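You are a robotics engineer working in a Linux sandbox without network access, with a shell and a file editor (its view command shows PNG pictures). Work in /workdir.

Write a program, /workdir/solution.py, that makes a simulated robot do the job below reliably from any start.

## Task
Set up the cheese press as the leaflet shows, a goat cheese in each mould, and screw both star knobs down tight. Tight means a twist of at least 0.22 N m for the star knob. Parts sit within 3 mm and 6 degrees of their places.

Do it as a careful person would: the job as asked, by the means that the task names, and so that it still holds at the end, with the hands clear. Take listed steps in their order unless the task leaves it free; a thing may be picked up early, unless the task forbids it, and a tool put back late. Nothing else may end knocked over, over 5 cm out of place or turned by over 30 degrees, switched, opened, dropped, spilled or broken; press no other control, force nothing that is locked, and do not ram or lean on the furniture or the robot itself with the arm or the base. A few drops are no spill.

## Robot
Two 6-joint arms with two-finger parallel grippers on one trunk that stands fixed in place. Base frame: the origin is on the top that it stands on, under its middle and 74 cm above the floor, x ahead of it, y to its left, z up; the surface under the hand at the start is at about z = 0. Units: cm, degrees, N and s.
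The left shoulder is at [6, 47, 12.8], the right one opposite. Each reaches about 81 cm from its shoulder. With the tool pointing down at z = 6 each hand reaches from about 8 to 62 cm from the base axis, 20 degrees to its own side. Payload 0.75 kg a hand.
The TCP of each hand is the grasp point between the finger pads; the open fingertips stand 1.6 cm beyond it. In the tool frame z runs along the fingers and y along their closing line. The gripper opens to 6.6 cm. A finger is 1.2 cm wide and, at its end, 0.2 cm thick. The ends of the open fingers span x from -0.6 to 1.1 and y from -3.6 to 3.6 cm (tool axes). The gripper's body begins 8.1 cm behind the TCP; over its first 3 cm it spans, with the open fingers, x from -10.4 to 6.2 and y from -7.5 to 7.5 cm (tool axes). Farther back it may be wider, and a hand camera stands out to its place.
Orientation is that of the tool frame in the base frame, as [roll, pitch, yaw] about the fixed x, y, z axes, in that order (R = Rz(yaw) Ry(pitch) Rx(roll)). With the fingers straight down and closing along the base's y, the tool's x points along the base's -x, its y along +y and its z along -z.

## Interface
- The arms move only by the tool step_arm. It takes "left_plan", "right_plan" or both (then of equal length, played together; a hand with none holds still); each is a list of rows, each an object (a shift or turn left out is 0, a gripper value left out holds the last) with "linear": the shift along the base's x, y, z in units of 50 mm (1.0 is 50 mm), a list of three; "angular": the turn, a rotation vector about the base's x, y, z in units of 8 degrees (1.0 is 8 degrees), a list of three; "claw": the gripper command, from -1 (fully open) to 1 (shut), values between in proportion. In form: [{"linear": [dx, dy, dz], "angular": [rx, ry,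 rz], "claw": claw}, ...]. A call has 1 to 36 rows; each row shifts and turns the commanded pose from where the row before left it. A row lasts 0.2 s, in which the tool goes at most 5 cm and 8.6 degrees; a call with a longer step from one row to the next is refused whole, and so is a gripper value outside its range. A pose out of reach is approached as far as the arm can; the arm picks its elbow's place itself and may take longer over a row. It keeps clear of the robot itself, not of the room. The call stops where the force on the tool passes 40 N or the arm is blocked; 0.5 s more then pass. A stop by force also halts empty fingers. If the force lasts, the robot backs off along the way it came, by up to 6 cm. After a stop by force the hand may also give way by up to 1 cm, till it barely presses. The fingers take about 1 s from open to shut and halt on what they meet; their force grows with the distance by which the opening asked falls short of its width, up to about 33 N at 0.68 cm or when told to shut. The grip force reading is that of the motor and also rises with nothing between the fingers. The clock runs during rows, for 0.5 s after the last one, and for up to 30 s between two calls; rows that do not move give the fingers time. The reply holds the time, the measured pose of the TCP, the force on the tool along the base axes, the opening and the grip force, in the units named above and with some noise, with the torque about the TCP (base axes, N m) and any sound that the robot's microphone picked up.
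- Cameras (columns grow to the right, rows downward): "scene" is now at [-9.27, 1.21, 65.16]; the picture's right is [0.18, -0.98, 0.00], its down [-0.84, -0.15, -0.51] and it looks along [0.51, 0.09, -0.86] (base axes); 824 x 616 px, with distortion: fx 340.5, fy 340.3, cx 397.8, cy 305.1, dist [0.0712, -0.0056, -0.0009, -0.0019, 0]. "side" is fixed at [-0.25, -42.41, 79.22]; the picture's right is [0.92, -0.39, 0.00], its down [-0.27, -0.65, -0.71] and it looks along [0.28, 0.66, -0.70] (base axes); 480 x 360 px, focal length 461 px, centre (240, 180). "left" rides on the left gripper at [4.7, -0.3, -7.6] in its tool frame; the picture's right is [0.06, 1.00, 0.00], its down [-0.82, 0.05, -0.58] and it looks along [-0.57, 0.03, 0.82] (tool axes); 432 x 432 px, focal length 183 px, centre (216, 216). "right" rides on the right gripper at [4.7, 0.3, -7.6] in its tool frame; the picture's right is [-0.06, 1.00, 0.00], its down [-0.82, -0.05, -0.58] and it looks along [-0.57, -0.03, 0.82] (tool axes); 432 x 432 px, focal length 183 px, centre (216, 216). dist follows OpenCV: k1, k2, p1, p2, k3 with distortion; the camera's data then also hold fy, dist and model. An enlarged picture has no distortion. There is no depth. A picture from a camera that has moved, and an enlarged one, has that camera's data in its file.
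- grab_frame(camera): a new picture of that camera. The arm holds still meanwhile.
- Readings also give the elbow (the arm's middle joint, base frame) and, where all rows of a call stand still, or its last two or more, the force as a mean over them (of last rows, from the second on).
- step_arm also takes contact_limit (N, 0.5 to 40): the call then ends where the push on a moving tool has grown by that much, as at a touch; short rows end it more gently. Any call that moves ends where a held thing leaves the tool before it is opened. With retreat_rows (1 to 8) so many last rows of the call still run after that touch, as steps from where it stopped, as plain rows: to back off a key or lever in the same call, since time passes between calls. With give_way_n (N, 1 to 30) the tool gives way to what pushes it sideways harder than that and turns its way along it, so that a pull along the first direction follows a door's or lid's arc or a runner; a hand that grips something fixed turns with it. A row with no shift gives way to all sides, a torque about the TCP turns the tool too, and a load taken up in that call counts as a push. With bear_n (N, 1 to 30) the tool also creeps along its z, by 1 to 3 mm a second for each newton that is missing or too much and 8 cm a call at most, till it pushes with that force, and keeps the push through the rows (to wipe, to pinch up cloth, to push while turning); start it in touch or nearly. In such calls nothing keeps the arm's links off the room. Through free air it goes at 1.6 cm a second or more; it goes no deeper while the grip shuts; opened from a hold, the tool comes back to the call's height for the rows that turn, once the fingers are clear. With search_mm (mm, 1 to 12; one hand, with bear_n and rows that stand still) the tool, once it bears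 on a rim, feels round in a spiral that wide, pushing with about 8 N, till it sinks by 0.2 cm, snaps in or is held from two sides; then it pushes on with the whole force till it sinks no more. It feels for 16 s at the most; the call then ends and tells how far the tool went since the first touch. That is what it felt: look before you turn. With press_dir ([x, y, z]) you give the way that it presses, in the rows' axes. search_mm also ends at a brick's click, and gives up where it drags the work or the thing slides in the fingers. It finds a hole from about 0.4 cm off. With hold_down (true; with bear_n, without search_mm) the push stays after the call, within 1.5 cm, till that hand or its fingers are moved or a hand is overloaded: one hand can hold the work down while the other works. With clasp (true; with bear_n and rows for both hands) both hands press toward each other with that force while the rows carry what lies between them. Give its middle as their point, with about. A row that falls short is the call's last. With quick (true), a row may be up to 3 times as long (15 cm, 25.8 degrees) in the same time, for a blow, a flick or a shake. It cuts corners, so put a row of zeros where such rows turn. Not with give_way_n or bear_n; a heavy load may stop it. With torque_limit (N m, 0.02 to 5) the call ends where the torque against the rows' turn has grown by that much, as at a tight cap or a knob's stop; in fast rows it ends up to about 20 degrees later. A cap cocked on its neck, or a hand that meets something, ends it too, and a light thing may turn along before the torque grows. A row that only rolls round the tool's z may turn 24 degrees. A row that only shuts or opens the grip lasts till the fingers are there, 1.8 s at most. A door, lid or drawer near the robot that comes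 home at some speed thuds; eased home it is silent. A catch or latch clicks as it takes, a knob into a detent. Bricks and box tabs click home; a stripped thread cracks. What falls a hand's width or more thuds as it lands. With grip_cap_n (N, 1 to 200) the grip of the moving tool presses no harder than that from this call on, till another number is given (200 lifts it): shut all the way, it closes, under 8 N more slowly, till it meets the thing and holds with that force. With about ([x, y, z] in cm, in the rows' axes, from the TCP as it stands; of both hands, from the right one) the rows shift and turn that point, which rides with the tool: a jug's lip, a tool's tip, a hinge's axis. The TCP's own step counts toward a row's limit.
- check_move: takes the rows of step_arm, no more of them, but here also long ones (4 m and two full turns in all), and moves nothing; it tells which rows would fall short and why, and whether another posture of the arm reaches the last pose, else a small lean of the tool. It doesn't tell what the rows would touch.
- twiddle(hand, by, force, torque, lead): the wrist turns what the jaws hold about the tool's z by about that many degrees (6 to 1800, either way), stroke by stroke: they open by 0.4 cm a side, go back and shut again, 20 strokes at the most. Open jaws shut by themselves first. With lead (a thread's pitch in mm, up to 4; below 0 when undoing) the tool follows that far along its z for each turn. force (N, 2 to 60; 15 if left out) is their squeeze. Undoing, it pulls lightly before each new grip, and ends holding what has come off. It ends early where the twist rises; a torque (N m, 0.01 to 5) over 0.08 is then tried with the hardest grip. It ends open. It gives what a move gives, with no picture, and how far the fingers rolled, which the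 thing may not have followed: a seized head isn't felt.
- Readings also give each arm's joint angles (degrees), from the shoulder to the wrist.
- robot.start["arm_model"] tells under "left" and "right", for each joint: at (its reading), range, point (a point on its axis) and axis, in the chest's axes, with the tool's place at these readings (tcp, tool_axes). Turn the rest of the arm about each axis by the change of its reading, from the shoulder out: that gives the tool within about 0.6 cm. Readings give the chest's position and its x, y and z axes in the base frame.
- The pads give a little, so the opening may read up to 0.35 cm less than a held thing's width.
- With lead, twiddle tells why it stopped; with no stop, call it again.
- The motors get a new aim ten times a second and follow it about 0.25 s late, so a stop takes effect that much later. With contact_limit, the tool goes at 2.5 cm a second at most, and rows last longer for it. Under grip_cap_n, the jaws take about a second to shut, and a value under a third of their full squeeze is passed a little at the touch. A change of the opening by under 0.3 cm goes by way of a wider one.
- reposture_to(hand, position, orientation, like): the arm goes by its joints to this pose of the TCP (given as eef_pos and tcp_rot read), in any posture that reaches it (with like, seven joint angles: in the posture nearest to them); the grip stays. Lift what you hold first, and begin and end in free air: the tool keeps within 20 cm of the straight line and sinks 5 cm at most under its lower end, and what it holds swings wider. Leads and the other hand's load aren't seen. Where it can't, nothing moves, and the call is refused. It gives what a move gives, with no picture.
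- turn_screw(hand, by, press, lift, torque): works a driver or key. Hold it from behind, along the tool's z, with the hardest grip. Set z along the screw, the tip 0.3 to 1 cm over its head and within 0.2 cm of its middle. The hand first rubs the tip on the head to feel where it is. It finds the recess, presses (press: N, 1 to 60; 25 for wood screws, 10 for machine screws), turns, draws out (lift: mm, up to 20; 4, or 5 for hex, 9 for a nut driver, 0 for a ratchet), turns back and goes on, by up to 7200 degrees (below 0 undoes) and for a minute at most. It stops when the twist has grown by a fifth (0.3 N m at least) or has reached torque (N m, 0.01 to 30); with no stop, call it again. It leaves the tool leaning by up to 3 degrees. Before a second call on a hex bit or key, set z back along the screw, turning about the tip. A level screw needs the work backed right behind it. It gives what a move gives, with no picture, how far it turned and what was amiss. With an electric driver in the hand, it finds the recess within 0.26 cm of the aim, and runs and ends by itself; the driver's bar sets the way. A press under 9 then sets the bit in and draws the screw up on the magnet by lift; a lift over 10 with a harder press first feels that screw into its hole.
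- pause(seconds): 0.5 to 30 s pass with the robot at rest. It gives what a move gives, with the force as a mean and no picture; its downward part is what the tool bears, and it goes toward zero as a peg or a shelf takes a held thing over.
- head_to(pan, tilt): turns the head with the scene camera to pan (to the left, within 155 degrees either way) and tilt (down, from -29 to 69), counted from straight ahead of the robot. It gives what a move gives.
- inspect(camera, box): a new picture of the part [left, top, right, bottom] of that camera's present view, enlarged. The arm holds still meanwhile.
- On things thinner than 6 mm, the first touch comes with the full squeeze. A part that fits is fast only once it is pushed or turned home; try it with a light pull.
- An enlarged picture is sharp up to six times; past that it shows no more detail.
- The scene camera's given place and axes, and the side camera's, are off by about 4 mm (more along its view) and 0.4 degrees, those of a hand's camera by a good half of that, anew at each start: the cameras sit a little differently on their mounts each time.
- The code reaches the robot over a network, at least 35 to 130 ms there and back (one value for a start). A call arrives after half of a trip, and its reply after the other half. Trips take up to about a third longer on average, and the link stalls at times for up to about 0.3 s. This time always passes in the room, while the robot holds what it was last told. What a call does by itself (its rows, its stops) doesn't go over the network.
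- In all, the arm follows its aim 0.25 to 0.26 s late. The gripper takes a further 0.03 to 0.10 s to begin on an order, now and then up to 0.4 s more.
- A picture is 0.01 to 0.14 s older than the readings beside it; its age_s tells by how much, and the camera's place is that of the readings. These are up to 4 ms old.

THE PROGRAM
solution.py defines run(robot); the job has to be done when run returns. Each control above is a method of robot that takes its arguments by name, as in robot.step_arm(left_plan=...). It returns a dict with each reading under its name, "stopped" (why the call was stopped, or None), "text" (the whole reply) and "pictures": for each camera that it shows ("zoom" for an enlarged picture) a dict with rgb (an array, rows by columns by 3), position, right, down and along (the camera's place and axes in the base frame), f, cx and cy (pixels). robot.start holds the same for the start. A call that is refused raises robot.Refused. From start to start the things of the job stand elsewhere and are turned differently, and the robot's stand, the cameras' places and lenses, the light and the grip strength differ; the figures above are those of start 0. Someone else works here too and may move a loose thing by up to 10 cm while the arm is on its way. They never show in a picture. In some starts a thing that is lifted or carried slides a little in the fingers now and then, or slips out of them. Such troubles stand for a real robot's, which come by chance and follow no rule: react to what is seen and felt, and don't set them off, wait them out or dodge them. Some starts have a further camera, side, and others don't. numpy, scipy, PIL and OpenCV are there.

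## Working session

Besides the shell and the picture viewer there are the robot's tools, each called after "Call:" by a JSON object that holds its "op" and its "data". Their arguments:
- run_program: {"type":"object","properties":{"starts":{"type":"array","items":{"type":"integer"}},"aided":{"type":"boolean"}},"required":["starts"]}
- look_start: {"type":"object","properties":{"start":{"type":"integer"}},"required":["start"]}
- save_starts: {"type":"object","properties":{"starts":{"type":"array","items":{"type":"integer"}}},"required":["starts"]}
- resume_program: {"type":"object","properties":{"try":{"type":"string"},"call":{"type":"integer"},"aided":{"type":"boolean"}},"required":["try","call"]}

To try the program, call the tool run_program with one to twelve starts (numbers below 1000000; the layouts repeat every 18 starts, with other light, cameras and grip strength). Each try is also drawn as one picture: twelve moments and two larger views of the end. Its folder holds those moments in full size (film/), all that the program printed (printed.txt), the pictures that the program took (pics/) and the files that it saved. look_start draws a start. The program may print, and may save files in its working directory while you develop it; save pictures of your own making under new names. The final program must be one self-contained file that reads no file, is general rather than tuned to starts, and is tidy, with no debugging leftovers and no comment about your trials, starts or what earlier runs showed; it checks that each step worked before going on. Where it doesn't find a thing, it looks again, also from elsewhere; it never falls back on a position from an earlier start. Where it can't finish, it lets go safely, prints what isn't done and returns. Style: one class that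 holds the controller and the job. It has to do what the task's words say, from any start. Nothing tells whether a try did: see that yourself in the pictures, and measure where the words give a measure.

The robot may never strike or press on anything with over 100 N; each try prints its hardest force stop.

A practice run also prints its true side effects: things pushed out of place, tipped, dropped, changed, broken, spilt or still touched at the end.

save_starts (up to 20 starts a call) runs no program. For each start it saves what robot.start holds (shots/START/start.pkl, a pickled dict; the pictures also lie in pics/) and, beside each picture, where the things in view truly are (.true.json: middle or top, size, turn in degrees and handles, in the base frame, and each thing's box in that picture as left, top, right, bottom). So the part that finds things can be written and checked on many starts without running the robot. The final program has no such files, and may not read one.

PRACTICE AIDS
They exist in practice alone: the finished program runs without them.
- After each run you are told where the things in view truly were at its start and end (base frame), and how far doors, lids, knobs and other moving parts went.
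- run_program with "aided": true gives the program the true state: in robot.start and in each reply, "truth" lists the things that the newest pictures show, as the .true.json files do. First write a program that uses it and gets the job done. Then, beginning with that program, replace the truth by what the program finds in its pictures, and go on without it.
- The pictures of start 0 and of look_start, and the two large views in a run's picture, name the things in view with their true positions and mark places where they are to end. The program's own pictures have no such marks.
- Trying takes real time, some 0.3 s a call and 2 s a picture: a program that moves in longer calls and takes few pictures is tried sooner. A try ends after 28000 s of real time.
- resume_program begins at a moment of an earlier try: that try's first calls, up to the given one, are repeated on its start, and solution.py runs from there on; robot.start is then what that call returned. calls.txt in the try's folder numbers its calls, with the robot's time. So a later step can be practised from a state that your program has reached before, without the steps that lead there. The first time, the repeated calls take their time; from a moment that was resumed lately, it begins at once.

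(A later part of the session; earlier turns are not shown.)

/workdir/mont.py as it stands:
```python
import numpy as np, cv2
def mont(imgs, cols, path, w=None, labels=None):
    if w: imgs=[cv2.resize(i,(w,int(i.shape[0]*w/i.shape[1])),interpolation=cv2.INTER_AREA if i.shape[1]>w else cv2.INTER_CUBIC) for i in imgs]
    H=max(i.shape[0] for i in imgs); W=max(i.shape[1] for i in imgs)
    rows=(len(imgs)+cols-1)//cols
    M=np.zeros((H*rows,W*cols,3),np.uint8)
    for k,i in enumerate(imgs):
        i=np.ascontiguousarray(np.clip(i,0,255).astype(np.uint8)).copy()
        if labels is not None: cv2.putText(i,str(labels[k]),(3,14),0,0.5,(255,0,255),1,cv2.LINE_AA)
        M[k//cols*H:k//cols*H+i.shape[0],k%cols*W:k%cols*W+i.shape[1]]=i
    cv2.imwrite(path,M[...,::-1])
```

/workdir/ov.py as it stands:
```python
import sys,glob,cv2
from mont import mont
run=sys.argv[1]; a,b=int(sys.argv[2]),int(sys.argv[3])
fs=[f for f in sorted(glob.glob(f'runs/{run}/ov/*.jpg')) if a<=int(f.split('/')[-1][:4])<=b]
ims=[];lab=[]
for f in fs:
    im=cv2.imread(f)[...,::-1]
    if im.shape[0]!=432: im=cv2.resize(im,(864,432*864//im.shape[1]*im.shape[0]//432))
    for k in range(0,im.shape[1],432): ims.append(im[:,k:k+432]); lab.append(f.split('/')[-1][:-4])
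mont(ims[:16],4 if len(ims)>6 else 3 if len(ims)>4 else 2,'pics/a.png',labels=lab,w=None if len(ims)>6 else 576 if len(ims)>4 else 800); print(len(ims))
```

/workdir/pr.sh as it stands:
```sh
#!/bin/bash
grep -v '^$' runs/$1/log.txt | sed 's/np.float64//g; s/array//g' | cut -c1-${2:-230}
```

Call:
{"op": "run_program", "data": {"starts": [0,1,2,3,4,5,6,7,9,10,11,12], "aided": true}}

```text
start 0: the program ran to its end; ended at 1299 s after 1204 calls; force stops 0; side effects: none; picture: runs/015_start0/film.png
truly, at the start (base frame, cm): press base middle [19.7, 5.5, 9.4], turned -80.0 degrees; drain plate middle [34.2, -1.7, 1.5], turned -90.0 degrees; cheese mould middle [10.8, 29.2, 2.8], turned -74.0 degrees; goat cheese middle [22.7, 36.7, 3.1], turned -92.0 degrees; follower middle [20.2, 46.2, 2.0], turned -99.0 degrees; cheese mould middle [28.9, 26.7, 2.8], turned -84.0 degrees; goat cheese middle [30.7, 36.4, 3.1], turned -92.0 degrees; follower middle [27.7, 45.9, 2.0], turned -78.0 degrees; cheese mould middle [36.3, 24.9, 2.8], turned -91.0 degrees; goat cheese middle [38.7, 36.2, 3.1], turned -92.0 degrees; follower middle [38.7, 47.2, 2.0], turned -85.0 degrees; press bar middle [46.3, 4.5, 0.8], turned -92.0 degrees; spring collar middle [38.2, -16.7, 0.4], turned -108.0 degrees; spring collar middle [40.7, 4.0, 0.4], turned -96.0 degrees; spring middle [37.2, 16.7, 1.8], turned -79.0 degrees; spring collar middle [40.9, -1.1, 0.4], turned -99.0 degrees
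truly, at the end (base frame, cm): press base middle [20.4, 5.2, 9.4], turned -83.0 degrees; drain plate middle [20.5, 5.3, 3.9], turned -83.0 degrees; cheese mould middle [21.2, -1.2, 5.6], turned -119.0 degrees; goat cheese middle [20.4, 5.5, 5.4], turned -130.0 degrees; follower middle [21.2, -1.2, 9.0], turned -64.0 degrees; cheese mould middle [20.5, 5.4, 5.9], turned -101.0 degrees; goat cheese middle [21.3, -1.1, 5.1], turned -147.0 degrees; follower middle [19.6, 11.9, 9.0], turned 168.0 degrees; cheese mould middle [19.6, 11.9, 5.6], turned -174.0 degrees; goat cheese middle [19.7, 12.0, 5.1], turned 159.0 degrees; follower middle [20.4, 5.9, 9.3], turned -153.0 degrees; press bar middle [20.5, 5.2, 12.2], turned -83.0 degrees; spring collar middle [22.2, -8.2, 12.7], turned -64.0 degrees; spring collar middle [18.6, 18.5, 18.4], turned -166.0 degrees; spring middle [22.2, -8.2, 14.9], turned -20.0 degrees; spring collar middle [22.2, -8.2, 17.1], turned -78.0 degrees

start 1: the program ran to its end; ended at 624 s after 601 calls; force stops 0; side effects: none; picture: runs/015_start1/film.png
truly, at the start (base frame, cm): press base middle [20.8, 1.6, 9.4], turned -95.0 degrees; drain plate middle [33.8, -5.2, 1.5], turned -86.0 degrees; cheese mould middle [17.3, 22.6, 2.8], turned -89.0 degrees; goat cheese middle [19.8, 36.2, 3.1], turned -90.0 degrees; follower middle [21.7, 49.6, 2.0], turned -101.0 degrees; cheese mould middle [25.3, 26.8, 2.8], turned -93.0 degrees; goat cheese middle [27.8, 36.2, 3.1], turned -90.0 degrees; follower middle [29.1, 45.3, 2.0], turned -72.0 degrees; cheese mould middle [32.9, 26.3, 2.8], turned -111.0 degrees; goat cheese middle [35.8, 36.1, 3.1], turned -90.0 degrees; follower middle [41.0, 45.9, 2.0],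 turned -103.0 degrees; press bar middle [46.3, 4.1, 0.8], turned -92.0 degrees; spring collar middle [40.5, -10.2, 0.4], turned -92.0 degrees; spring collar middle [40.9, 3.0, 0.4], turned -84.0 degrees; spring middle [35.2, 17.3, 1.8], turned -68.0 degrees; spring collar middle [40.7, -2.9, 0.4], turned -85.0 degrees
truly, at the end (base frame, cm): press base middle [20.8, 1.6, 9.4], turned -95.0 degrees; drain plate middle [20.9, 1.8, 4.2], turned -95.0 degrees; cheese mould middle [20.3, -4.9, 5.7], turned -82.0 degrees; goat cheese middle [20.3, -5.1, 5.2], turned -130.0 degrees; follower middle [20.3, -4.9, 9.1], turned 176.0 degrees; cheese mould middle [21.6, 8.3, 6.0], turned -173.0 degrees; goat cheese middle [20.8, 1.5, 5.3], turned -119.0 degrees; follower middle [20.9, 1.6, 9.2], turned -124.0 degrees; cheese mould middle [20.8, 1.7, 5.8], turned -144.0 degrees; goat cheese middle [21.7, 8.2, 5.5], turned 161.0 degrees; follower middle [21.6, 8.3, 9.4], turned 130.0 degrees; press bar middle [42.3, 9.2, 1.9], turned -58.0 degrees; spring collar middle [40.5, -10.2, 0.4], turned -92.0 degrees; spring collar middle [40.9, 3.0, 0.4], turned -84.0 degrees; spring middle [38.8, 19.9, 0.9], turned -62.0 degrees; spring collar middle [40.7, -2.9, 0.4], turned -85.0 degrees

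start 2: the program ran to its end; ended at 101 s after 91 calls; force stops 0; side effects: none; picture: runs/015_start2/film.png
truly, at the start (base frame, cm): press base middle [17.2, 5.8, 9.4], turned -80.0 degrees; drain plate middle [33.3, -4.4, 1.5], turned -85.0 degrees; cheese mould middle [15.6, 30.3, 2.8], turned -112.0 degrees; goat cheese middle [26.9, 35.2, 3.1], turned -87.0 degrees; follower middle [20.3, 46.5, 2.0], turned -92.0 degrees; cheese mould middle [28.0, 26.6, 2.8], turned -90.0 degrees; goat cheese middle [34.9, 35.7, 3.1], turned -87.0 degrees; follower middle [30.2, 47.5, 2.0], turned -96.0 degrees; cheese mould middle [37.6, 26.1, 2.8], turned -86.0 degrees; goat cheese middle [42.9, 36.1, 3.1], turned -87.0 degrees; follower middle [37.4, 47.7, 2.0], turned -67.0 degrees; press bar middle [46.2, 5.4, 0.8], turned -89.0 degrees; spring collar middle [40.8, -9.3, 0.4], turned -109.0 degrees; spring collar middle [40.7, 3.2, 0.4], turned -69.0 degrees; spring middle [37.9, 14.8, 1.8], turned -103.0 degrees; spring collar middle [40.9, -3.5, 0.4], turned -90.0 degrees
truly, at the end (base frame, cm): press base middle [17.2, 5.8, 9.4], turned -80.0 degrees; drain plate middle [17.3, 6.0, 4.2], turned -80.0 degrees; cheese mould middle [15.6, 30.3, 2.8], turned -112.0 degrees; goat cheese middle [26.9, 35.2, 3.1], turned -87.0 degrees; follower middle [20.3, 46.5, 2.0], turned -92.0 degrees; cheese mould middle [28.0, 26.6, 2.8], turned -90.0 degrees; goat cheese middle [34.9, 35.7, 3.1], turned -87.0 degrees; follower middle [30.2, 47.5, 2.0], turned -96.0 degrees; cheese mould middle [37.6, 26.1, 2.8], turned -86.0 degrees; goat cheese middle [42.9, 36.1, 3.1], turned -87.0 degrees; follower middle [37.4, 47.7, 2.0], turned -67.0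 degrees; press bar middle [46.2, 5.4, 0.8], turned -89.0 degrees; spring collar middle [40.8, -9.3, 0.4], turned -109.0 degrees; spring collar middle [40.7, 3.2, 0.4], turned -69.0 degrees; spring middle [37.9, 14.8, 1.8], turned -103.0 degrees; spring collar middle [40.9, -3.5, 0.4], turned -90.0 degrees

start 3: the program ran to its end; ended at 906 s after 935 calls; force stops 0; side effects: cp bar is still touched; picture: runs/015_start3/film.png
truly, at the start (base frame, cm): press base middle [17.5, 4.7, 9.4], turned -108.0 degrees; drain plate middle [33.5, 0.4, 1.5], turned -87.0 degrees; cheese mould middle [18.3, 26.1, 2.8], turned -88.0 degrees; goat cheese middle [20.5, 36.0, 3.1], turned -90.0 degrees; follower middle [20.0, 45.3, 2.0], turned -52.0 degrees; cheese mould middle [26.3, 27.0, 2.8], turned -85.0 degrees; goat cheese middle [28.5, 36.0, 3.1], turned -90.0 degrees; follower middle [30.0, 47.2, 2.0], turned -87.0 degrees; cheese mould middle [36.3, 26.1, 2.8], turned -96.0 degrees; goat cheese middle [36.5, 36.0, 3.1], turned -90.0 degrees; follower middle [39.5, 49.0, 2.0], turned -112.0 degrees; press bar middle [46.8, 1.9, 0.8], turned -90.0 degrees; spring collar middle [37.3, -15.2, 0.4], turned -95.0 degrees; spring collar middle [41.4, 3.4, 0.4], turned -99.0 degrees; spring middle [40.3, 15.4, 1.8], turned -86.0 degrees; spring collar middle [41.1, -2.6, 0.4], turned -104.0 degrees
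truly, at the end (base frame, cm): press base middle [17.5, 4.6, 9.4], turned -108.0 degrees; drain plate middle [17.4, 4.7, 3.9], turned -108.0 degrees; cheese mould middle [19.4, 11.0, 5.6], turned -127.0 degrees; goat cheese middle [19.3, 11.0, 5.1], turned -121.0 degrees; follower middle [19.3, 11.1, 9.0], turned -116.0 degrees; cheese mould middle [17.4, 4.8, 5.6], turned -130.0 degrees; goat cheese middle [17.5, 4.7, 5.1], turned -139.0 degrees; follower middle [17.4, 4.7, 9.0], turned -163.0 degrees; cheese mould middle [15.4, -1.5, 5.6], turned -126.0 degrees; goat cheese middle [15.4, -1.7, 5.1], turned -149.0 degrees; follower middle [15.3, -1.5, 9.0], turned 165.0 degrees; press bar middle [29.7, 48.9, 27.5], turned 0.0 degrees; spring collar middle [37.3, -15.2, 0.4], turned -95.0 degrees; spring collar middle [41.4, 3.4, 0.4], turned -99.0 degrees; spring middle [40.3, 15.4, 1.8], turned -86.0 degrees; spring collar middle [41.1, -2.6, 0.4], turned -104.0 degrees

start 4: the program ran to its end; ended at 527 s after 512 calls; force stops 0; side effects: cp bar is still touched; picture: runs/015_start4/film.png
truly, at the start (base frame, cm): press base middle [17.6, 2.6, 9.4], turned -87.0 degrees; drain plate middle [30.7, -5.6, 1.5], turned -88.0 degrees; cheese mould middle [17.7, 23.4, 2.8], turned -83.0 degrees; goat cheese middle [18.0, 35.8, 3.1], turned -91.0 degrees; follower middle [20.8, 48.4, 2.0], turned -82.0 degrees; cheese mould middle [28.9, 26.3, 2.8], turned -83.0 degrees; goat cheese middle [26.0, 35.7, 3.1], turned -91.0 degrees; follower middle [28.6, 44.8, 2.0], turned -118.0 degrees; cheese mould middle [36.5, 26.6, 2.8], turned -90.0 degrees; goat cheese middle [34.0, 35.5, 3.1], turned -91.0 degrees; follower middle [40.2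, 45.2, 2.0], turned -82.0 degrees; press bar middle [46.7, 4.1, 0.8], turned -89.0 degrees; spring collar middle [38.7, -12.9, 0.4], turned -113.0 degrees; spring collar middle [39.4, 1.4, 0.4], turned -110.0 degrees; spring middle [37.2, 17.8, 1.8], turned -102.0 degrees; spring collar middle [41.2, -6.3, 0.4], turned -98.0 degrees
truly, at the end (base frame, cm): press base middle [46.8, 58.5, 9.4], turned -135.0 degrees; drain plate middle [46.8, 58.6, 3.9], turned -135.0 degrees; cheese mould middle [42.1, 54.0, 5.6], turned -159.0 degrees; goat cheese middle [42.0, 54.1, 5.1], turned -174.0 degrees; follower middle [54.4, 59.6, 4.5], turned -109.0 degrees; cheese mould middle [46.9, 58.6, 5.6], turned -149.0 degrees; goat cheese middle [46.8, 58.8, 5.1], turned 175.0 degrees; follower middle [46.9, 58.6, 9.0], turned 126.0 degrees; cheese mould middle [51.4, 63.3, 5.7], turned -141.0 degrees; goat cheese middle [51.1, 63.6, 5.4], turned 74.0 degrees; follower middle [42.2, 53.9, 9.0], turned 162.0 degrees; press bar middle [23.8, 48.3, 16.9], turned 3.0 degrees; spring collar middle [38.7, -12.9, 0.4], turned -113.0 degrees; spring collar middle [39.4, 1.4, 0.4], turned -110.0 degrees; spring middle [38.8, 20.3, 0.9], turned 131.0 degrees; spring collar middle [41.2, -6.3, 0.4], turned -98.0 degrees

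start 5: the program ran to its end; ended at 1079 s after 1016 calls; force stops 0; side effects: none; picture: runs/015_start5/film.png
truly, at the start (base frame, cm): press base middle [19.4, 1.6, 9.4], turned -83.0 degrees; drain plate middle [33.5, -1.3, 1.5], turned -88.0 degrees; cheese mould middle [17.0, 25.5, 2.8], turned -123.0 degrees; goat cheese middle [20.5, 36.0, 3.1], turned -90.0 degrees; follower middle [22.0, 46.2, 2.0], turned -89.0 degrees; cheese mould middle [28.4, 27.0, 2.8], turned -77.0 degrees; goat cheese middle [28.5, 36.0, 3.1], turned -90.0 degrees; follower middle [29.7, 45.6, 2.0], turned -88.0 degrees; cheese mould middle [35.8, 22.5, 2.8], turned -88.0 degrees; goat cheese middle [36.5, 36.0, 3.1], turned -90.0 degrees; follower middle [46.9, 42.8, 2.0], turned -88.0 degrees; press bar middle [46.0, -2.2, 0.8], turned -89.0 degrees; spring collar middle [34.1, -20.5, 0.4], turned -120.0 degrees; spring collar middle [40.8, 3.3, 0.4], turned -90.0 degrees; spring middle [39.5, 12.7, 1.8], turned -98.0 degrees; spring collar middle [40.6, -3.5, 0.4], turned -94.0 degrees
truly, at the end (base frame, cm): press base middle [19.4, 1.6, 9.4], turned -83.0 degrees; drain plate middle [19.4, 1.6, 3.9], turned -83.0 degrees; cheese mould middle [20.2, -4.8, 5.6], turned -165.0 degrees; goat cheese middle [18.6, 8.1, 5.1], turned -173.0 degrees; follower middle [19.4, 1.7, 9.0], turned -147.0 degrees; cheese mould middle [19.4, 1.6, 5.6], turned -96.0 degrees; goat cheese middle [19.5, 1.8, 5.1], turned -118.0 degrees; follower middle [18.5, 8.2, 9.0], turned -130.0 degrees; cheese mould middle [18.6, 8.2, 5.6], turned -165.0 degrees; goat cheese middle [20.3, -4.7, 5.1], turned -146.0 degrees; follower middle [20.2, -4.7, 9.0], turned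 -115.0 degrees; press bar middle [19.4, 1.6, 11.8], turned -83.0 degrees; spring collar middle [20.9, -11.9, 13.0], turned -63.0 degrees; spring collar middle [17.9, 15.0, 17.4], turned -122.0 degrees; spring middle [17.8, 15.1, 15.2], turned -139.0 degrees; spring collar middle [20.9, -11.9, 17.4], turned -64.0 degrees

start 6: the program ran to its end; ended at 456 s after 456 calls; force stops 0; side effects: none; picture: runs/015_start6/film.png
truly, at the start (base frame, cm): press base middle [17.4, 5.9, 9.4], turned -89.0 degrees; drain plate middle [32.9, 2.3, 1.5], turned -100.0 degrees; cheese mould middle [18.2, 26.3, 2.8], turned -87.0 degrees; goat cheese middle [20.6, 35.2, 3.1], turned -88.0 degrees; follower middle [19.4, 44.6, 2.0], turned -109.0 degrees; cheese mould middle [29.2, 26.1, 2.8], turned -84.0 degrees; goat cheese middle [28.6, 35.4, 3.1], turned -88.0 degrees; follower middle [28.5, 45.4, 2.0], turned -113.0 degrees; cheese mould middle [36.5, 26.6, 2.8], turned -90.0 degrees; goat cheese middle [36.6, 35.6, 3.1], turned -88.0 degrees; follower middle [47.6, 41.1, 2.0], turned -103.0 degrees; press bar middle [46.1, -0.6, 0.8], turned -90.0 degrees; spring collar middle [34.5, -20.8, 0.4], turned -65.0 degrees; spring collar middle [40.9, 2.5, 0.4], turned -90.0 degrees; spring middle [40.5, 15.4, 1.8], turned -94.0 degrees; spring collar middle [40.8, -5.4, 0.4], turned -88.0 degrees
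truly, at the end (base frame, cm): press base middle [17.4, 5.9, 9.4], turned -89.0 degrees; drain plate middle [17.5, 6.0, 3.9], turned -89.0 degrees; cheese mould middle [17.3, 12.6, 5.6], turned -176.0 degrees; goat cheese middle [17.4, 12.6, 5.1], turned -107.0 degrees; follower middle [17.5, 6.2, 9.0], turned -144.0 degrees; cheese mould middle [17.6, -0.5, 5.6], turned -88.0 degrees; goat cheese middle [17.5, 6.2, 5.1], turned -135.0 degrees; follower middle [17.6, -0.4, 9.0], turned 147.0 degrees; cheese mould middle [17.5, 6.1, 5.6], turned -114.0 degrees; goat cheese middle [17.7, -0.4, 5.1], turned -159.0 degrees; follower middle [54.8, 38.0, 2.0], turned -99.0 degrees; press bar middle [46.1, -0.6, 0.8], turned -90.0 degrees; spring collar middle [34.5, -20.8, 0.4], turned -65.0 degrees; spring collar middle [40.9, 2.5, 0.4], turned -90.0 degrees; spring middle [40.5, 15.4, 1.8], turned -94.0 degrees; spring collar middle [40.8, -5.4, 0.4], turned -88.0 degrees

start 7: the program ran to its end; ended at 636 s after 612 calls; force stops 0; side effects: cp bar is still touched; picture: runs/015_start7/film.png
truly, at the start (base frame, cm): press base middle [18.1, 4.7, 9.4], turned -103.0 degrees; drain plate middle [33.2, 1.6, 1.5], turned -95.0 degrees; cheese mould middle [14.7, 26.8, 2.8], turned -104.0 degrees; goat cheese middle [24.2, 35.5, 3.1], turned -87.0 degrees; follower middle [14.8, 35.8, 2.0], turned -77.0 degrees; cheese mould middle [29.1, 26.3, 2.8], turned -93.0 degrees; goat cheese middle [32.2, 35.9, 3.1], turned -87.0 degrees; follower middle [20.5, 47.0, 2.0], turned -90.0 degrees; cheese mould middle [39.8, 26.3, 2.8], turned -98.0 degrees; goat cheese middle [40.2, 36.4, 3.1], turned -87.0 degrees; follower middle [36.3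, 46.6, 2.0], turned -76.0 degrees; press bar middle [47.0, 4.5, 0.8], turned -90.0 degrees; spring collar middle [39.3, -15.7, 0.4], turned -73.0 degrees; spring collar middle [40.5, 3.2, 0.4], turned -86.0 degrees; spring middle [36.8, 17.4, 1.8], turned -119.0 degrees; spring collar middle [41.5, -6.1, 0.4], turned -78.0 degrees
truly, at the end (base frame, cm): press base middle [19.3, 5.9, 9.4], turned -99.0 degrees; drain plate middle [19.4, 6.0, 3.9], turned -99.0 degrees; cheese mould middle [18.4, -0.4, 5.6], turned -113.0 degrees; goat cheese middle [18.4, -0.2, 5.1], turned -125.0 degrees; follower middle [18.4, -0.5, 9.0], turned 6.0 degrees; cheese mould middle [19.4, 6.1, 5.6], turned -122.0 degrees; goat cheese middle [19.4, 6.3, 5.1], turned -135.0 degrees; follower middle [19.4, 6.2, 9.0], turned 135.0 degrees; cheese mould middle [20.4, 12.6, 5.6], turned -132.0 degrees; goat cheese middle [20.4, 12.8, 5.1], turned -141.0 degrees; follower middle [20.4, 12.7, 9.0], turned -141.0 degrees; press bar middle [30.6, 49.2, 26.0], turned -1.0 degrees; spring collar middle [39.3, -15.7, 0.4], turned -73.0 degrees; spring collar middle [40.5, 3.2, 0.4], turned -86.0 degrees; spring middle [36.8, 17.4, 1.8], turned -119.0 degrees; spring collar middle [41.5, -6.1, 0.4], turned -78.0 degrees

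start 9: the program ran to its end; ended at 341 s after 332 calls; force stops 0; side effects: none; picture: runs/015_start9/film.png
truly, at the start (base frame, cm): press base middle [20.5, 5.4, 9.4], turned -95.0 degrees; drain plate middle [33.2, -2.2, 1.5], turned -92.0 degrees; cheese mould middle [8.5, 15.8, 2.8], turned -107.0 degrees; goat cheese middle [19.1, 36.1, 3.1], turned -89.0 degrees; follower middle [19.7, 49.9, 2.0], turned -103.0 degrees; cheese mould middle [26.9, 26.1, 2.8], turned -93.0 degrees; goat cheese middle [27.1, 36.2, 3.1], turned -89.0 degrees; follower middle [28.7, 47.9, 2.0], turned -86.0 degrees; cheese mould middle [35.8, 25.8, 2.8], turned -80.0 degrees; goat cheese middle [35.1, 36.4, 3.1], turned -89.0 degrees; follower middle [46.1, 42.0, 2.0], turned -109.0 degrees; press bar middle [47.0, 0.0, 0.8], turned -93.0 degrees; spring collar middle [37.5, -16.8, 0.4], turned -60.0 degrees; spring collar middle [40.7, 3.9, 0.4], turned -94.0 degrees; spring middle [38.4, 14.2, 1.8], turned -90.0 degrees; spring collar middle [40.1, -1.5, 0.4], turned -84.0 degrees
truly, at the end (base frame, cm): press base middle [20.5, 5.4, 9.4], turned -95.0 degrees; drain plate middle [20.5, 5.5, 3.9], turned -95.0 degrees; cheese mould middle [21.0, 12.2, 5.6], turned -74.0 degrees; goat cheese middle [19.1, 36.1, 3.1], turned -89.0 degrees; follower middle [19.7, 49.9, 2.0], turned -103.0 degrees; cheese mould middle [20.0, -1.0, 5.6], turned -138.0 degrees; goat cheese middle [21.0, 12.3, 5.1], turned -125.0 degrees; follower middle [28.7, 47.9, 2.0], turned -86.0 degrees; cheese mould middle [20.5, 5.6, 5.6], turned -117.0 degrees; goat cheese middle [20.4, 5.6, 5.1], turned -139.0 degrees; follower middle [46.1, 42.0, 2.0], turned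 -109.0 degrees; press bar middle [47.0, 0.0, 0.8], turned -93.0 degrees; spring collar middle [37.5, -16.8, 0.4], turned -60.0 degrees; spring collar middle [40.7, 3.9, 0.4], turned -94.0 degrees; spring middle [38.4, 14.2, 1.8], turned -90.0 degrees; spring collar middle [40.1, -1.5, 0.4], turned -84.0 degrees

start 10: the program ran to its end; ended at 622 s after 605 calls; force stops 0; side effects: cp bar is still touched; picture: runs/015_start10/film.png
truly, at the start (base frame, cm): press base middle [20.0, 4.7, 9.4], turned -98.0 degrees; drain plate middle [34.1, 0.3, 1.5], turned -91.0 degrees; cheese mould middle [16.1, 25.5, 2.8], turned -86.0 degrees; goat cheese middle [21.3, 36.7, 3.1], turned -91.0 degrees; follower middle [10.4, 35.1, 2.0], turned -76.0 degrees; cheese mould middle [26.9, 25.7, 2.8], turned -82.0 degrees; goat cheese middle [29.3, 36.6, 3.1], turned -91.0 degrees; follower middle [28.1, 45.4, 2.0], turned -73.0 degrees; cheese mould middle [35.4, 25.3, 2.8], turned -111.0 degrees; goat cheese middle [37.3, 36.4, 3.1], turned -91.0 degrees; follower middle [37.8, 49.0, 2.0], turned -118.0 degrees; press bar middle [47.5, 3.3, 0.8], turned -90.0 degrees; spring collar middle [34.9, -20.0, 0.4], turned -82.0 degrees; spring collar middle [42.3, 3.6, 0.4], turned -100.0 degrees; spring middle [43.1, 14.6, 1.8], turned -76.0 degrees; spring collar middle [29.7, -16.1, 0.4], turned -122.0 degrees
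truly, at the end (base frame, cm): press base middle [29.2, 14.5, 10.2], turned -84.0 degrees; drain plate middle [30.2, 14.6, 4.8], turned -84.0 degrees; cheese mould middle [29.2, 21.2, 6.5], turned -44.0 degrees; goat cheese middle [30.4, 7.9, 6.0], turned -118.0 degrees; follower middle [28.3, 21.1, 9.8], turned -54.0 degrees; cheese mould middle [29.8, 14.6, 6.5], turned -64.0 degrees; goat cheese middle [29.7, 14.6, 6.0], turned -121.0 degrees; follower middle [29.0, 14.5, 9.8], turned -124.0 degrees; cheese mould middle [30.5, 7.9, 6.5], turned -106.0 degrees; goat cheese middle [29.1, 21.2, 6.0], turned -127.0 degrees; follower middle [29.7, 7.8, 9.8], turned 172.0 degrees; press bar middle [30.1, 49.1, 27.9], turned 1.0 degrees; spring collar middle [34.9, -20.0, 0.4], turned -82.0 degrees; spring collar middle [42.3, 3.6, 0.4], turned -100.0 degrees; spring middle [43.1, 14.6, 1.8], turned -76.0 degrees; spring collar middle [29.7, -16.1, 0.4], turned -122.0 degrees

start 11: the program ran to its end; ended at 372 s after 347 calls; force stops 3, the hardest at 45 N; side effects: none; picture: runs/015_start11/film.png
truly, at the start (base frame, cm): press base middle [19.4, 4.1, 9.4], turned -96.0 degrees; drain plate middle [34.5, -4.1, 1.5], turned -91.0 degrees; cheese mould middle [12.8, 25.0, 2.8], turned -87.0 degrees; goat cheese middle [20.0, 36.0, 3.1], turned -92.0 degrees; follower middle [18.6, 47.3, 2.0], turned -121.0 degrees; cheese mould middle [28.8, 25.1, 2.8], turned -83.0 degrees; goat cheese middle [28.0, 35.7, 3.1], turned -92.0 degrees; follower middle [30.1, 47.8, 2.0], turned -91.0 degrees; cheese mould middle [36.8, 24.9, 2.8], turned -106.0 degrees; goat cheese middle [36.0, 35.5, 3.1], turned -92.0 degrees; follower middle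 [45.4, 39.7, 2.0], turned -77.0 degrees; press bar middle [47.0, 4.5, 0.8], turned -90.0 degrees; spring collar middle [27.9, -22.7, 0.4], turned -98.0 degrees; spring collar middle [42.0, 2.9, 0.4], turned -93.0 degrees; spring middle [36.2, 15.0, 1.8], turned -99.0 degrees; spring collar middle [42.0, -2.1, 0.4], turned -74.0 degrees
truly, at the end (base frame, cm): press base middle [19.4, 4.1, 9.4], turned -96.0 degrees; drain plate middle [19.5, 4.1, 3.9], turned -96.0 degrees; cheese mould middle [19.6, 4.2, 5.6], turned -85.0 degrees; goat cheese middle [20.0, 36.0, 3.1], turned -92.0 degrees; follower middle [18.6, 47.3, 2.0], turned -121.0 degrees; cheese mould middle [18.8, -2.4, 5.6], turned -145.0 degrees; goat cheese middle [19.6, 4.2, 5.1], turned -147.0 degrees; follower middle [30.1, 47.8, 2.0], turned -91.0 degrees; cheese mould middle [20.2, 10.7, 5.6], turned -139.0 degrees; goat cheese middle [20.1, 10.7, 5.1], turned -126.0 degrees; follower middle [45.4, 39.7, 2.0], turned -77.0 degrees; press bar middle [47.0, 4.5, 0.8], turned -90.0 degrees; spring collar middle [27.9, -22.7, 0.4], turned -98.0 degrees; spring collar middle [42.0, 2.9, 0.4], turned -93.0 degrees; spring middle [36.2, 15.0, 1.8], turned -99.0 degrees; spring collar middle [42.0, -2.1, 0.4], turned -74.0 degrees

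start 12: the program ran to its end; ended at 866 s after 939 calls; force stops 0; side effects: cp bar is still touched; picture: runs/015_start12/film.png
truly, at the start (base frame, cm): press base middle [21.7, 2.9, 9.4], turned -94.0 degrees; drain plate middle [34.2, -0.4, 1.5], turned -88.0 degrees; cheese mould middle [6.1, 15.6, 2.8], turned -127.0 degrees; goat cheese middle [24.9, 35.5, 3.1], turned -91.0 degrees; follower middle [19.9, 49.3, 2.0], turned -98.0 degrees; cheese mould middle [29.0, 24.9, 2.8], turned -76.0 degrees; goat cheese middle [32.9, 35.4, 3.1], turned -91.0 degrees; follower middle [27.4, 44.7, 2.0], turned -71.0 degrees; cheese mould middle [37.7, 26.4, 2.8], turned -83.0 degrees; goat cheese middle [40.9, 35.2, 3.1], turned -91.0 degrees; follower middle [41.4, 46.9, 2.0], turned -115.0 degrees; press bar middle [45.9, 3.8, 0.8], turned -90.0 degrees; spring collar middle [37.7, -14.7, 0.4], turned -81.0 degrees; spring collar middle [40.8, 3.8, 0.4], turned -90.0 degrees; spring middle [40.8, 13.7, 1.8], turned -91.0 degrees; spring collar middle [40.7, -1.2, 0.4], turned -92.0 degrees
truly, at the end (base frame, cm): press base middle [21.6, 3.0, 9.4], turned -94.0 degrees; drain plate middle [21.6, 3.1, 3.9], turned -94.0 degrees; cheese mould middle [21.9, 9.9, 5.6], turned -106.0 degrees; goat cheese middle [21.1, -3.4, 5.1], turned -130.0 degrees; follower middle [20.9, -3.3, 9.0], turned -58.0 degrees; cheese mould middle [21.6, 3.2, 5.6], turned -103.0 degrees; goat cheese middle [21.9, 9.9, 5.1], turned -139.0 degrees; follower middle [22.0, 9.9, 9.0], turned -130.0 degrees; cheese mould middle [21.0, -3.3, 5.6], turned -137.0 degrees; goat cheese middle [21.6, 3.0, 5.1], turned -143.0 degrees; follower middle [21.6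, 3.3, 9.0], turned 146.0 degrees; press bar middle [30.4, 49.5, 28.1], turned -1.0 degrees; spring collar middle [37.7, -14.7, 0.4], turned -81.0 degrees; spring collar middle [40.8, 3.8, 0.4], turned -90.0 degrees; spring middle [40.8, 13.7, 1.8], turned -91.0 degrees; spring collar middle [40.7, -1.2, 0.4], turned -92.0 degrees
```

```bash
cd /workdir; for s in 0 1 2 3 4 5 6 7 9 10 11 12; do echo "== $s"; grep -E "MISHAP|BLOCKED|Error|Traceback|<[0-9]+ " runs/015_start$s/log.txt | cut -c1-170 | awk '{k=$3$4$5$6$7$8$9; if(k==p){n++} else {if(n)print "   (+" n ")"; n=0; print} p=k}' | head -16; done
```

```text
== 0
  22   30 MISHAP the plate is not where it was
     <97 step_arm: stopped in row 1 (left hand): the held thing left the tool; the commanded pose is now the measured one>
  97  111 MISHAP the left arm was stopped: stopped in row 1 (left hand): the held thing left the tool; the commanded pose is now the measured one
     <170 step_arm: stopped in row 10 (left hand): the held thing left the tool; the commanded pose is now the measured one>
 170  184 MISHAP the left arm was stopped: stopped in row 10 (left hand): the held thing left the tool; the commanded pose is now the measured one
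 579  594 MISHAP the base is not where it was
   (+1)
 691  714 MISHAP the collar is stuck on its way down
 776  802   BLOCKED collar 0 left 0.45
 866  890 MISHAP the fingers did not get down beside the spring
1001 1031 MISHAP the right camera does not show the parts as expected
1049 1085 MISHAP the left camera does not show the parts as expected
1074 1113   BLOCKED collar 0 left 0.45
1088 1124   BLOCKED collar 1 left 0.38
1144 1173   BLOCKED knob 0 left 0.30
1189 1221   BLOCKED knob 0 left 0.27
== 1
 176  174 MISHAP the mould is not where it was
 472  476 MISHAP the left camera does not show the parts as expected
 543  544 MISHAP the base is not where it was
   (+2)
     <585 step_arm: heard: thud | stopped in row 22 (left hand): the held thing left the tool; the commanded pose is now the measured one>
 585  606 MISHAP the left arm was stopped: stopped in row 22 (left hand): the held thing left the tool; the commanded pose is now the measured one
 594  618 MISHAP no bar can be reached
== 2
  22   28 MISHAP the plate is not where it was
     <59 step_arm: stopped in row 1 (right hand): the held thing left the tool; the commanded pose is now the measured one>
  59   70 MISHAP the right arm was stopped: stopped in row 1 (right hand): the held thing left the tool; the commanded pose is now the measured one
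  68   82 MISHAP no plate can be reached
== 3
 499  508   BLOCKED bar 0 left 0.45
 515  520   BLOCKED bar 1 left 0.46
 528  531   BLOCKED bar 2 left 0.45
 540  541   BLOCKED bar 3 left 0.43
 549  548   BLOCKED bar 4 left 0.47
 562  559   BLOCKED bar 5 left 0.44
 562  559 MISHAP the bar did not go into its place
 589  591   BLOCKED bar 0 left 0.53
 606  604   BLOCKED bar 1 left 0.41
 619  614   BLOCKED bar 2 left 0.44
 629  622   BLOCKED bar 3 left 0.41
 641  632   BLOCKED bar 4 left 0.44
 653  642   BLOCKED bar 5 left 0.40
 653  642 MISHAP the bar did not go into its place
 680  675   BLOCKED bar 0 left 0.56
 699  689   BLOCKED bar 1 left 0.50
== 4
 509  518 MISHAP the bar is stuck on its way down
     <512 step_arm: the left upper arm leant on something, up to 6 N | stopped in row 34 (left hand): the held thing left the tool; the commanded pose is now the measured
Traceback (most recent call last):
== 5
 443  434 MISHAP the left camera does not show the parts as expected
 560  548 MISHAP the right camera does not show the parts as expected
   (+1)
 871  858 MISHAP the left camera does not show the parts as expected
   (+1)
1001  992   BLOCKED knob 0 left 0.41
     <1009 twiddle: fingers rolled: 360.0 | strokes: 5>
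1012 1074 MISHAP the right arm is at the end of its reach
Traceback (most recent call last):
== 6
 367  352 MISHAP the left camera does not show the parts as expected
 418  402 MISHAP no follower can be reached
== 7
  21   32 MISHAP the plate is not where it was
 450  452 MISHAP the left camera does not show the parts as expected
 540  540 MISHAP the bar is stuck on its way down
 556  561 MISHAP the base is not where it was
== 9
 296  291 MISHAP no cheese can be reached
== 10
 514  507 MISHAP the bar is stuck on its way down
   (+1)
 567  568 MISHAP the base is not where it was
== 11
 247  238 MISHAP the cheese is not where it was
     <305 step_arm: stops so far: 1 | stopped in row 6 (left hand): the arm was blocked (hand on something outside); the commanded pose is now the measured one>
 305  298 MISHAP the left arm was stopped: stopped in row 6 (left hand): the arm was blocked (hand on something outside); the commanded pose is now the measured one
     <315 step_arm: stops so far: 2, the hardest at 42 N | stopped in row 21 (left hand): the force on the tool passed its limit at 42 N (the readings are from after the 
 315  318 MISHAP the left arm was stopped: stopped in row 21 (left hand): the force on the tool passed its limit at 42 N (the readings are from after the stop); the comma
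     <324 step_arm: stops so far: 3, the hardest at 44 N | stopped in row 22 (left hand): the force on the tool passed its limit at 44 N (the readings are from after the 
 324  337 MISHAP the left arm was stopped: stopped in row 22 (left hand): the force on the tool passed its limit at 44 N (the readings are from after the stop); the comma
     <333 step_arm: stops so far: 4, the hardest at 45 N | stopped in row 22 (left hand): the force on the tool passed its limit at 45 N (the readings are from after the 
 333  355 MISHAP the left arm was stopped: stopped in row 22 (left hand): the force on the tool passed its limit at 45 N (the readings are from after the stop); the comma
 341  366 MISHAP no cheese can be reached
== 12
 549  525 MISHAP the bar is stuck on its way down
 580  559   BLOCKED bar 0 left 0.64
 599  572   BLOCKED bar 1 left 0.36
 613  583   BLOCKED bar 2 left 0.36
 625  592   BLOCKED bar 3 left 0.39
 639  603   BLOCKED bar 4 left 0.35
 648  611   BLOCKED bar 5 left 0.30
 648  611 MISHAP the bar did not go into its place
 678  643   BLOCKED bar 0 left 0.53
 692  652   BLOCKED bar 1 left 0.41
 703  661   BLOCKED bar 2 left 0.42
 711  667   BLOCKED bar 3 left 0.43
 722  676   BLOCKED bar 4 left 0.43
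 736  687   BLOCKED bar 5 left 0.41
 736  687 MISHAP the bar did not go into its place
 759  714   BLOCKED bar 0 left 0.42
```

```bash
cd /workdir && ./pr.sh 015_start2 200 | grep -v "lower" | head -50; ./pr.sh 015_start0 200 | grep -v "lower" | sed -n 2,12p
```

```text
   6    6 survey {} bas(17.1,5.7):0.77 pla(33.2,-4.6):0.99 bar(46.1,5.1):0.99 boa(35.0,35.5):0.81 mou(15.6,30.2):0.90 mou(28.0,26.4):0.87 mou(37.7,25.9):0.79 che(43.1,36.0):0.99 che(35.1,35.5):1.00 ch
   7   12 ======== checkpoint plate
   7   12 fetch plate [33.18 -4.59] right cost 0.5 yaw 95 [ 0.17  0.   -0.98] 
  10   17 mount right [0.01 0.14 0.12 0.   0.   0.  ] 0.89
  11   17    look right [ 0.   -0.22 -0.49 -2.81 -2.42  4.05] [0.85] bas:0.68 pla:0.97 bar:0.99 boa:0.93 mou:0.58 che:0.83 spr:1.00 spr:1.00 kno:0.81 kno:0.92 col:0.87 col:0.94 col:0.90 col:1.00
  14   21    look right [ 0.51 -0.12 -0.27 -0.17 -0.11 -0.18] [0.78] bas:0.92 boa:0.87 mou:0.74 mou:0.72 che:0.89 fol:0.86 fol:0.78
  17   24     steer 3 miss 0.16
  19   24    look right [ 0.01 -0.02  0.01  0.06  0.08 -0.  ] [0.8] bas:0.90 boa:0.97 mou:0.74 mou:0.70 che:0.93 fol:0.86 fol:0.77 spr:0.86
  21   28     steer 0 miss 0.26
  22   28    look right [ 0.1   0.15  0.1   0.09 -0.23 -0.09] [0.64] bas:0.94 *pla:0.11 bar:0.96 boa:0.97 mou:0.59 mou:0.64 mou:0.64 che:0.91 che:0.96 che:0.95 fol:0.73 fol:0.65 fol:0.83 spr:0.82 spr:
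  22   28 MISHAP the plate is not where it was
  29   36 survey {} bas(17.1,5.7):0.77 bar(46.1,5.0):0.99 boa(35.0,35.4):0.81 mou(15.7,30.2):0.90 mou(28.1,26.4):0.89 mou(37.7,25.8):0.76 che(43.1,35.8):1.00 che(35.1,35.4):1.00 che(27.1,35.0):0.99 fo
  30   39 ======== checkpoint plate
  30   39 fetch plate [ 29.85 -10.68] right cost 0.9 yaw 95 [ 0.17  0.   -0.98] 
  33   45     steer 1 miss 0.66
  34   45    look right [-0.1  -0.22  0.   -0.15  0.14 -0.19] [0.74] bas:0.82 boa:0.97 mou:0.59 mou:0.73 mou:0.63 che:0.90 che:0.94 che:0.82 fol:0.67 fol:0.45 spr:0.66 spr:0.63 kno:0.24 kno:0.77 col:0
  35   46     steer 1 miss 0.10
  37   46    look right [ 0.04  0.07 -0.07  0.   -0.05 -0.05] [0.69] bas:0.80 boa:0.91 mou:0.55 mou:0.47 mou:0.80 che:0.69 che:0.76 che:0.90 fol:0.61 fol:0.62 spr:0.74 spr:0.60 kno:0.14 kno:0.52 col:0
  40   50     steer 3 miss 0.03
  46   55     steer 2 miss 0.07
  47   57   gripped plate 6.14 20.9 [ 0.04  0.04 -0.06]
  50   58     in hand [-0.02 -0.05 -0.01  0.19 -0.07 -0.22] 0.95 0.95 313
  50   58    look right [-0.01 -0.05  0.04  0.1  -0.01  0.36] [0.68] bas:0.92 boa:0.94 mou:0.56 mou:0.66 mou:0.62 che:0.82 che:0.92 che:0.89 fol:0.62 fol:0.78 spr:0.68 spr:0.52 kno:0.15 kno:0.73 col:0
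  52   65     in hand [-0.01 -0.    0.02 -0.06 -0.02 -0.02] 0.98 0.98 179
  52   65    look right [-0.01 -0.08 -0.07  0.06 -0.05 -0.23] [0.82] bas:0.88 boa:0.95 mou:0.58 mou:0.71 che:0.95 fol:0.87 fol:0.94 spr:1.00
  55   68     steer 3 miss 0.12
  56   68     in hand [ 0.01 -0.   -0.03  0.05  0.13 -0.06] 0.94 0.96 179
  56   68    look right [0.01 0.01 0.13 0.01 0.08 0.13] [0.79] bas:0.93 boa:1.00 mou:0.55 mou:0.93 che:0.90 fol:0.88 spr:1.00
  58   68    head [-0.09  0.1  -0.01  0.   -0.   -0.08] 0.63 0.73
     <59 step_arm: stopped in row 1 (right hand): the held thing left the tool; the commanded pose is now the measured one>
  59   70 MISHAP the right arm was stopped: stopped in row 1 (right hand): the held thing left the tool; the commanded pose is now the measured one
  67   80 survey {'plate': 1} bas(17.1,5.7):0.77 bar(46.1,5.1):0.99 boa(35.0,35.4):0.81 mou(15.6,30.2):0.91 mou(28.0,26.4):0.87 mou(37.7,25.9):0.77 che(43.1,35.9):0.99 che(35.0,35.5):1.00 che(27.0,35.
  68   82 ======== checkpoint plate
  68   82 MISHAP no plate can be reached
  75   87 survey {'plate': 1} bas(17.1,5.7):0.77 bar(46.2,5.1):0.99 boa(35.0,35.4):0.81 mou(15.6,30.2):0.90 mou(28.0,26.4):0.87 mou(37.7,25.9):0.76 che(43.1,35.9):0.99 che(35.0,35.5):1.00 che(27.0,35.
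  76   89 ======== checkpoint plate
  76   89 MISHAP no plate can be reached
  83   94 survey {'plate': 1} bas(17.1,5.7):0.76 bar(46.2,5.1):0.99 boa(35.0,35.5):0.81 mou(15.6,30.2):0.89 mou(28.0,26.4):0.88 mou(37.7,25.9):0.76 che(43.1,35.9):0.99 che(35.0,35.5):1.00 che(27.0,35.
  84   97 ======== checkpoint plate
  84   97 MISHAP no plate can be reached
  91  101 survey {'plate': 1} bas(17.1,5.7):0.76 bar(46.2,5.1):0.99 boa(35.0,35.5):0.81 mou(15.6,30.2):0.91 mou(28.0,26.4):0.88 mou(37.7,25.9):0.75 che(43.1,35.9):1.00 che(35.0,35.5):1.00 che(27.0,35.
END 91 101.0
   7   15 ======== checkpoint plate
   7   15 fetch plate [34.05 -1.56] right cost 0.7 yaw 90 [ 0.17  0.   -0.98] 
  10   20 mount right [-0.14 -0.18  0.03  0.    0.    0.  ] 0.97
  11   20    look right [-0.56  0.52  0.21  1.48 -0.29  0.74] [0.78] bas:0.60 pla:0.86 bar:0.99 boa:0.99 mou:0.46 che:0.93 fol:0.80 spr:0.79 spr:0.79 kno:0.81 kno:0.93 col:0.94 col:0.94 col:0.79 col:0
  14   24    look right [ 0.28  0.18 -0.1  -0.1  -0.01  0.15] [0.75] bas:0.86 pla:1.00 boa:0.93 mou:0.72 mou:0.67 che:0.93 che:0.84 fol:0.75 fol:0.75
  17   27     steer 3 miss 0.09
  19   27    look right [-0.02  0.03 -0.01  0.06  0.04 -0.  ] [0.72] bas:0.79 pla:1.00 boa:0.83 mou:0.65 mou:0.61 che:0.95 che:0.78 fol:0.72 fol:0.63
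  21   30     steer 0 miss 0.24
  22   30    look right [-0.06 -0.21 -0.12 -0.12 -0.2   0.06] [0.62] bas:0.91 *pla:0.21 bar:1.00 boa:0.68 mou:0.59 mou:0.47 che:0.93 che:0.94 che:0.89 fol:0.53 spr:0.71 spr:0.73 kno:0.86 kno:0.64 col:
  22   30 MISHAP the plate is not where it was
  29   39 survey {} bas(19.6,5.7):0.78 bar(46.1,4.5):0.97 boa(30.6,36.6):0.92 mou(10.8,29.4):0.93 mou(28.8,26.8):0.93 mou(36.3,24.9):0.79 che(30.7,36.6):1.00 che(38.7,36.3):0.98 che(22.7,36.9):0.99 fo
```

```bash
cd /workdir && python3 ov.py 015_start2 5 66
```

```text
23
```

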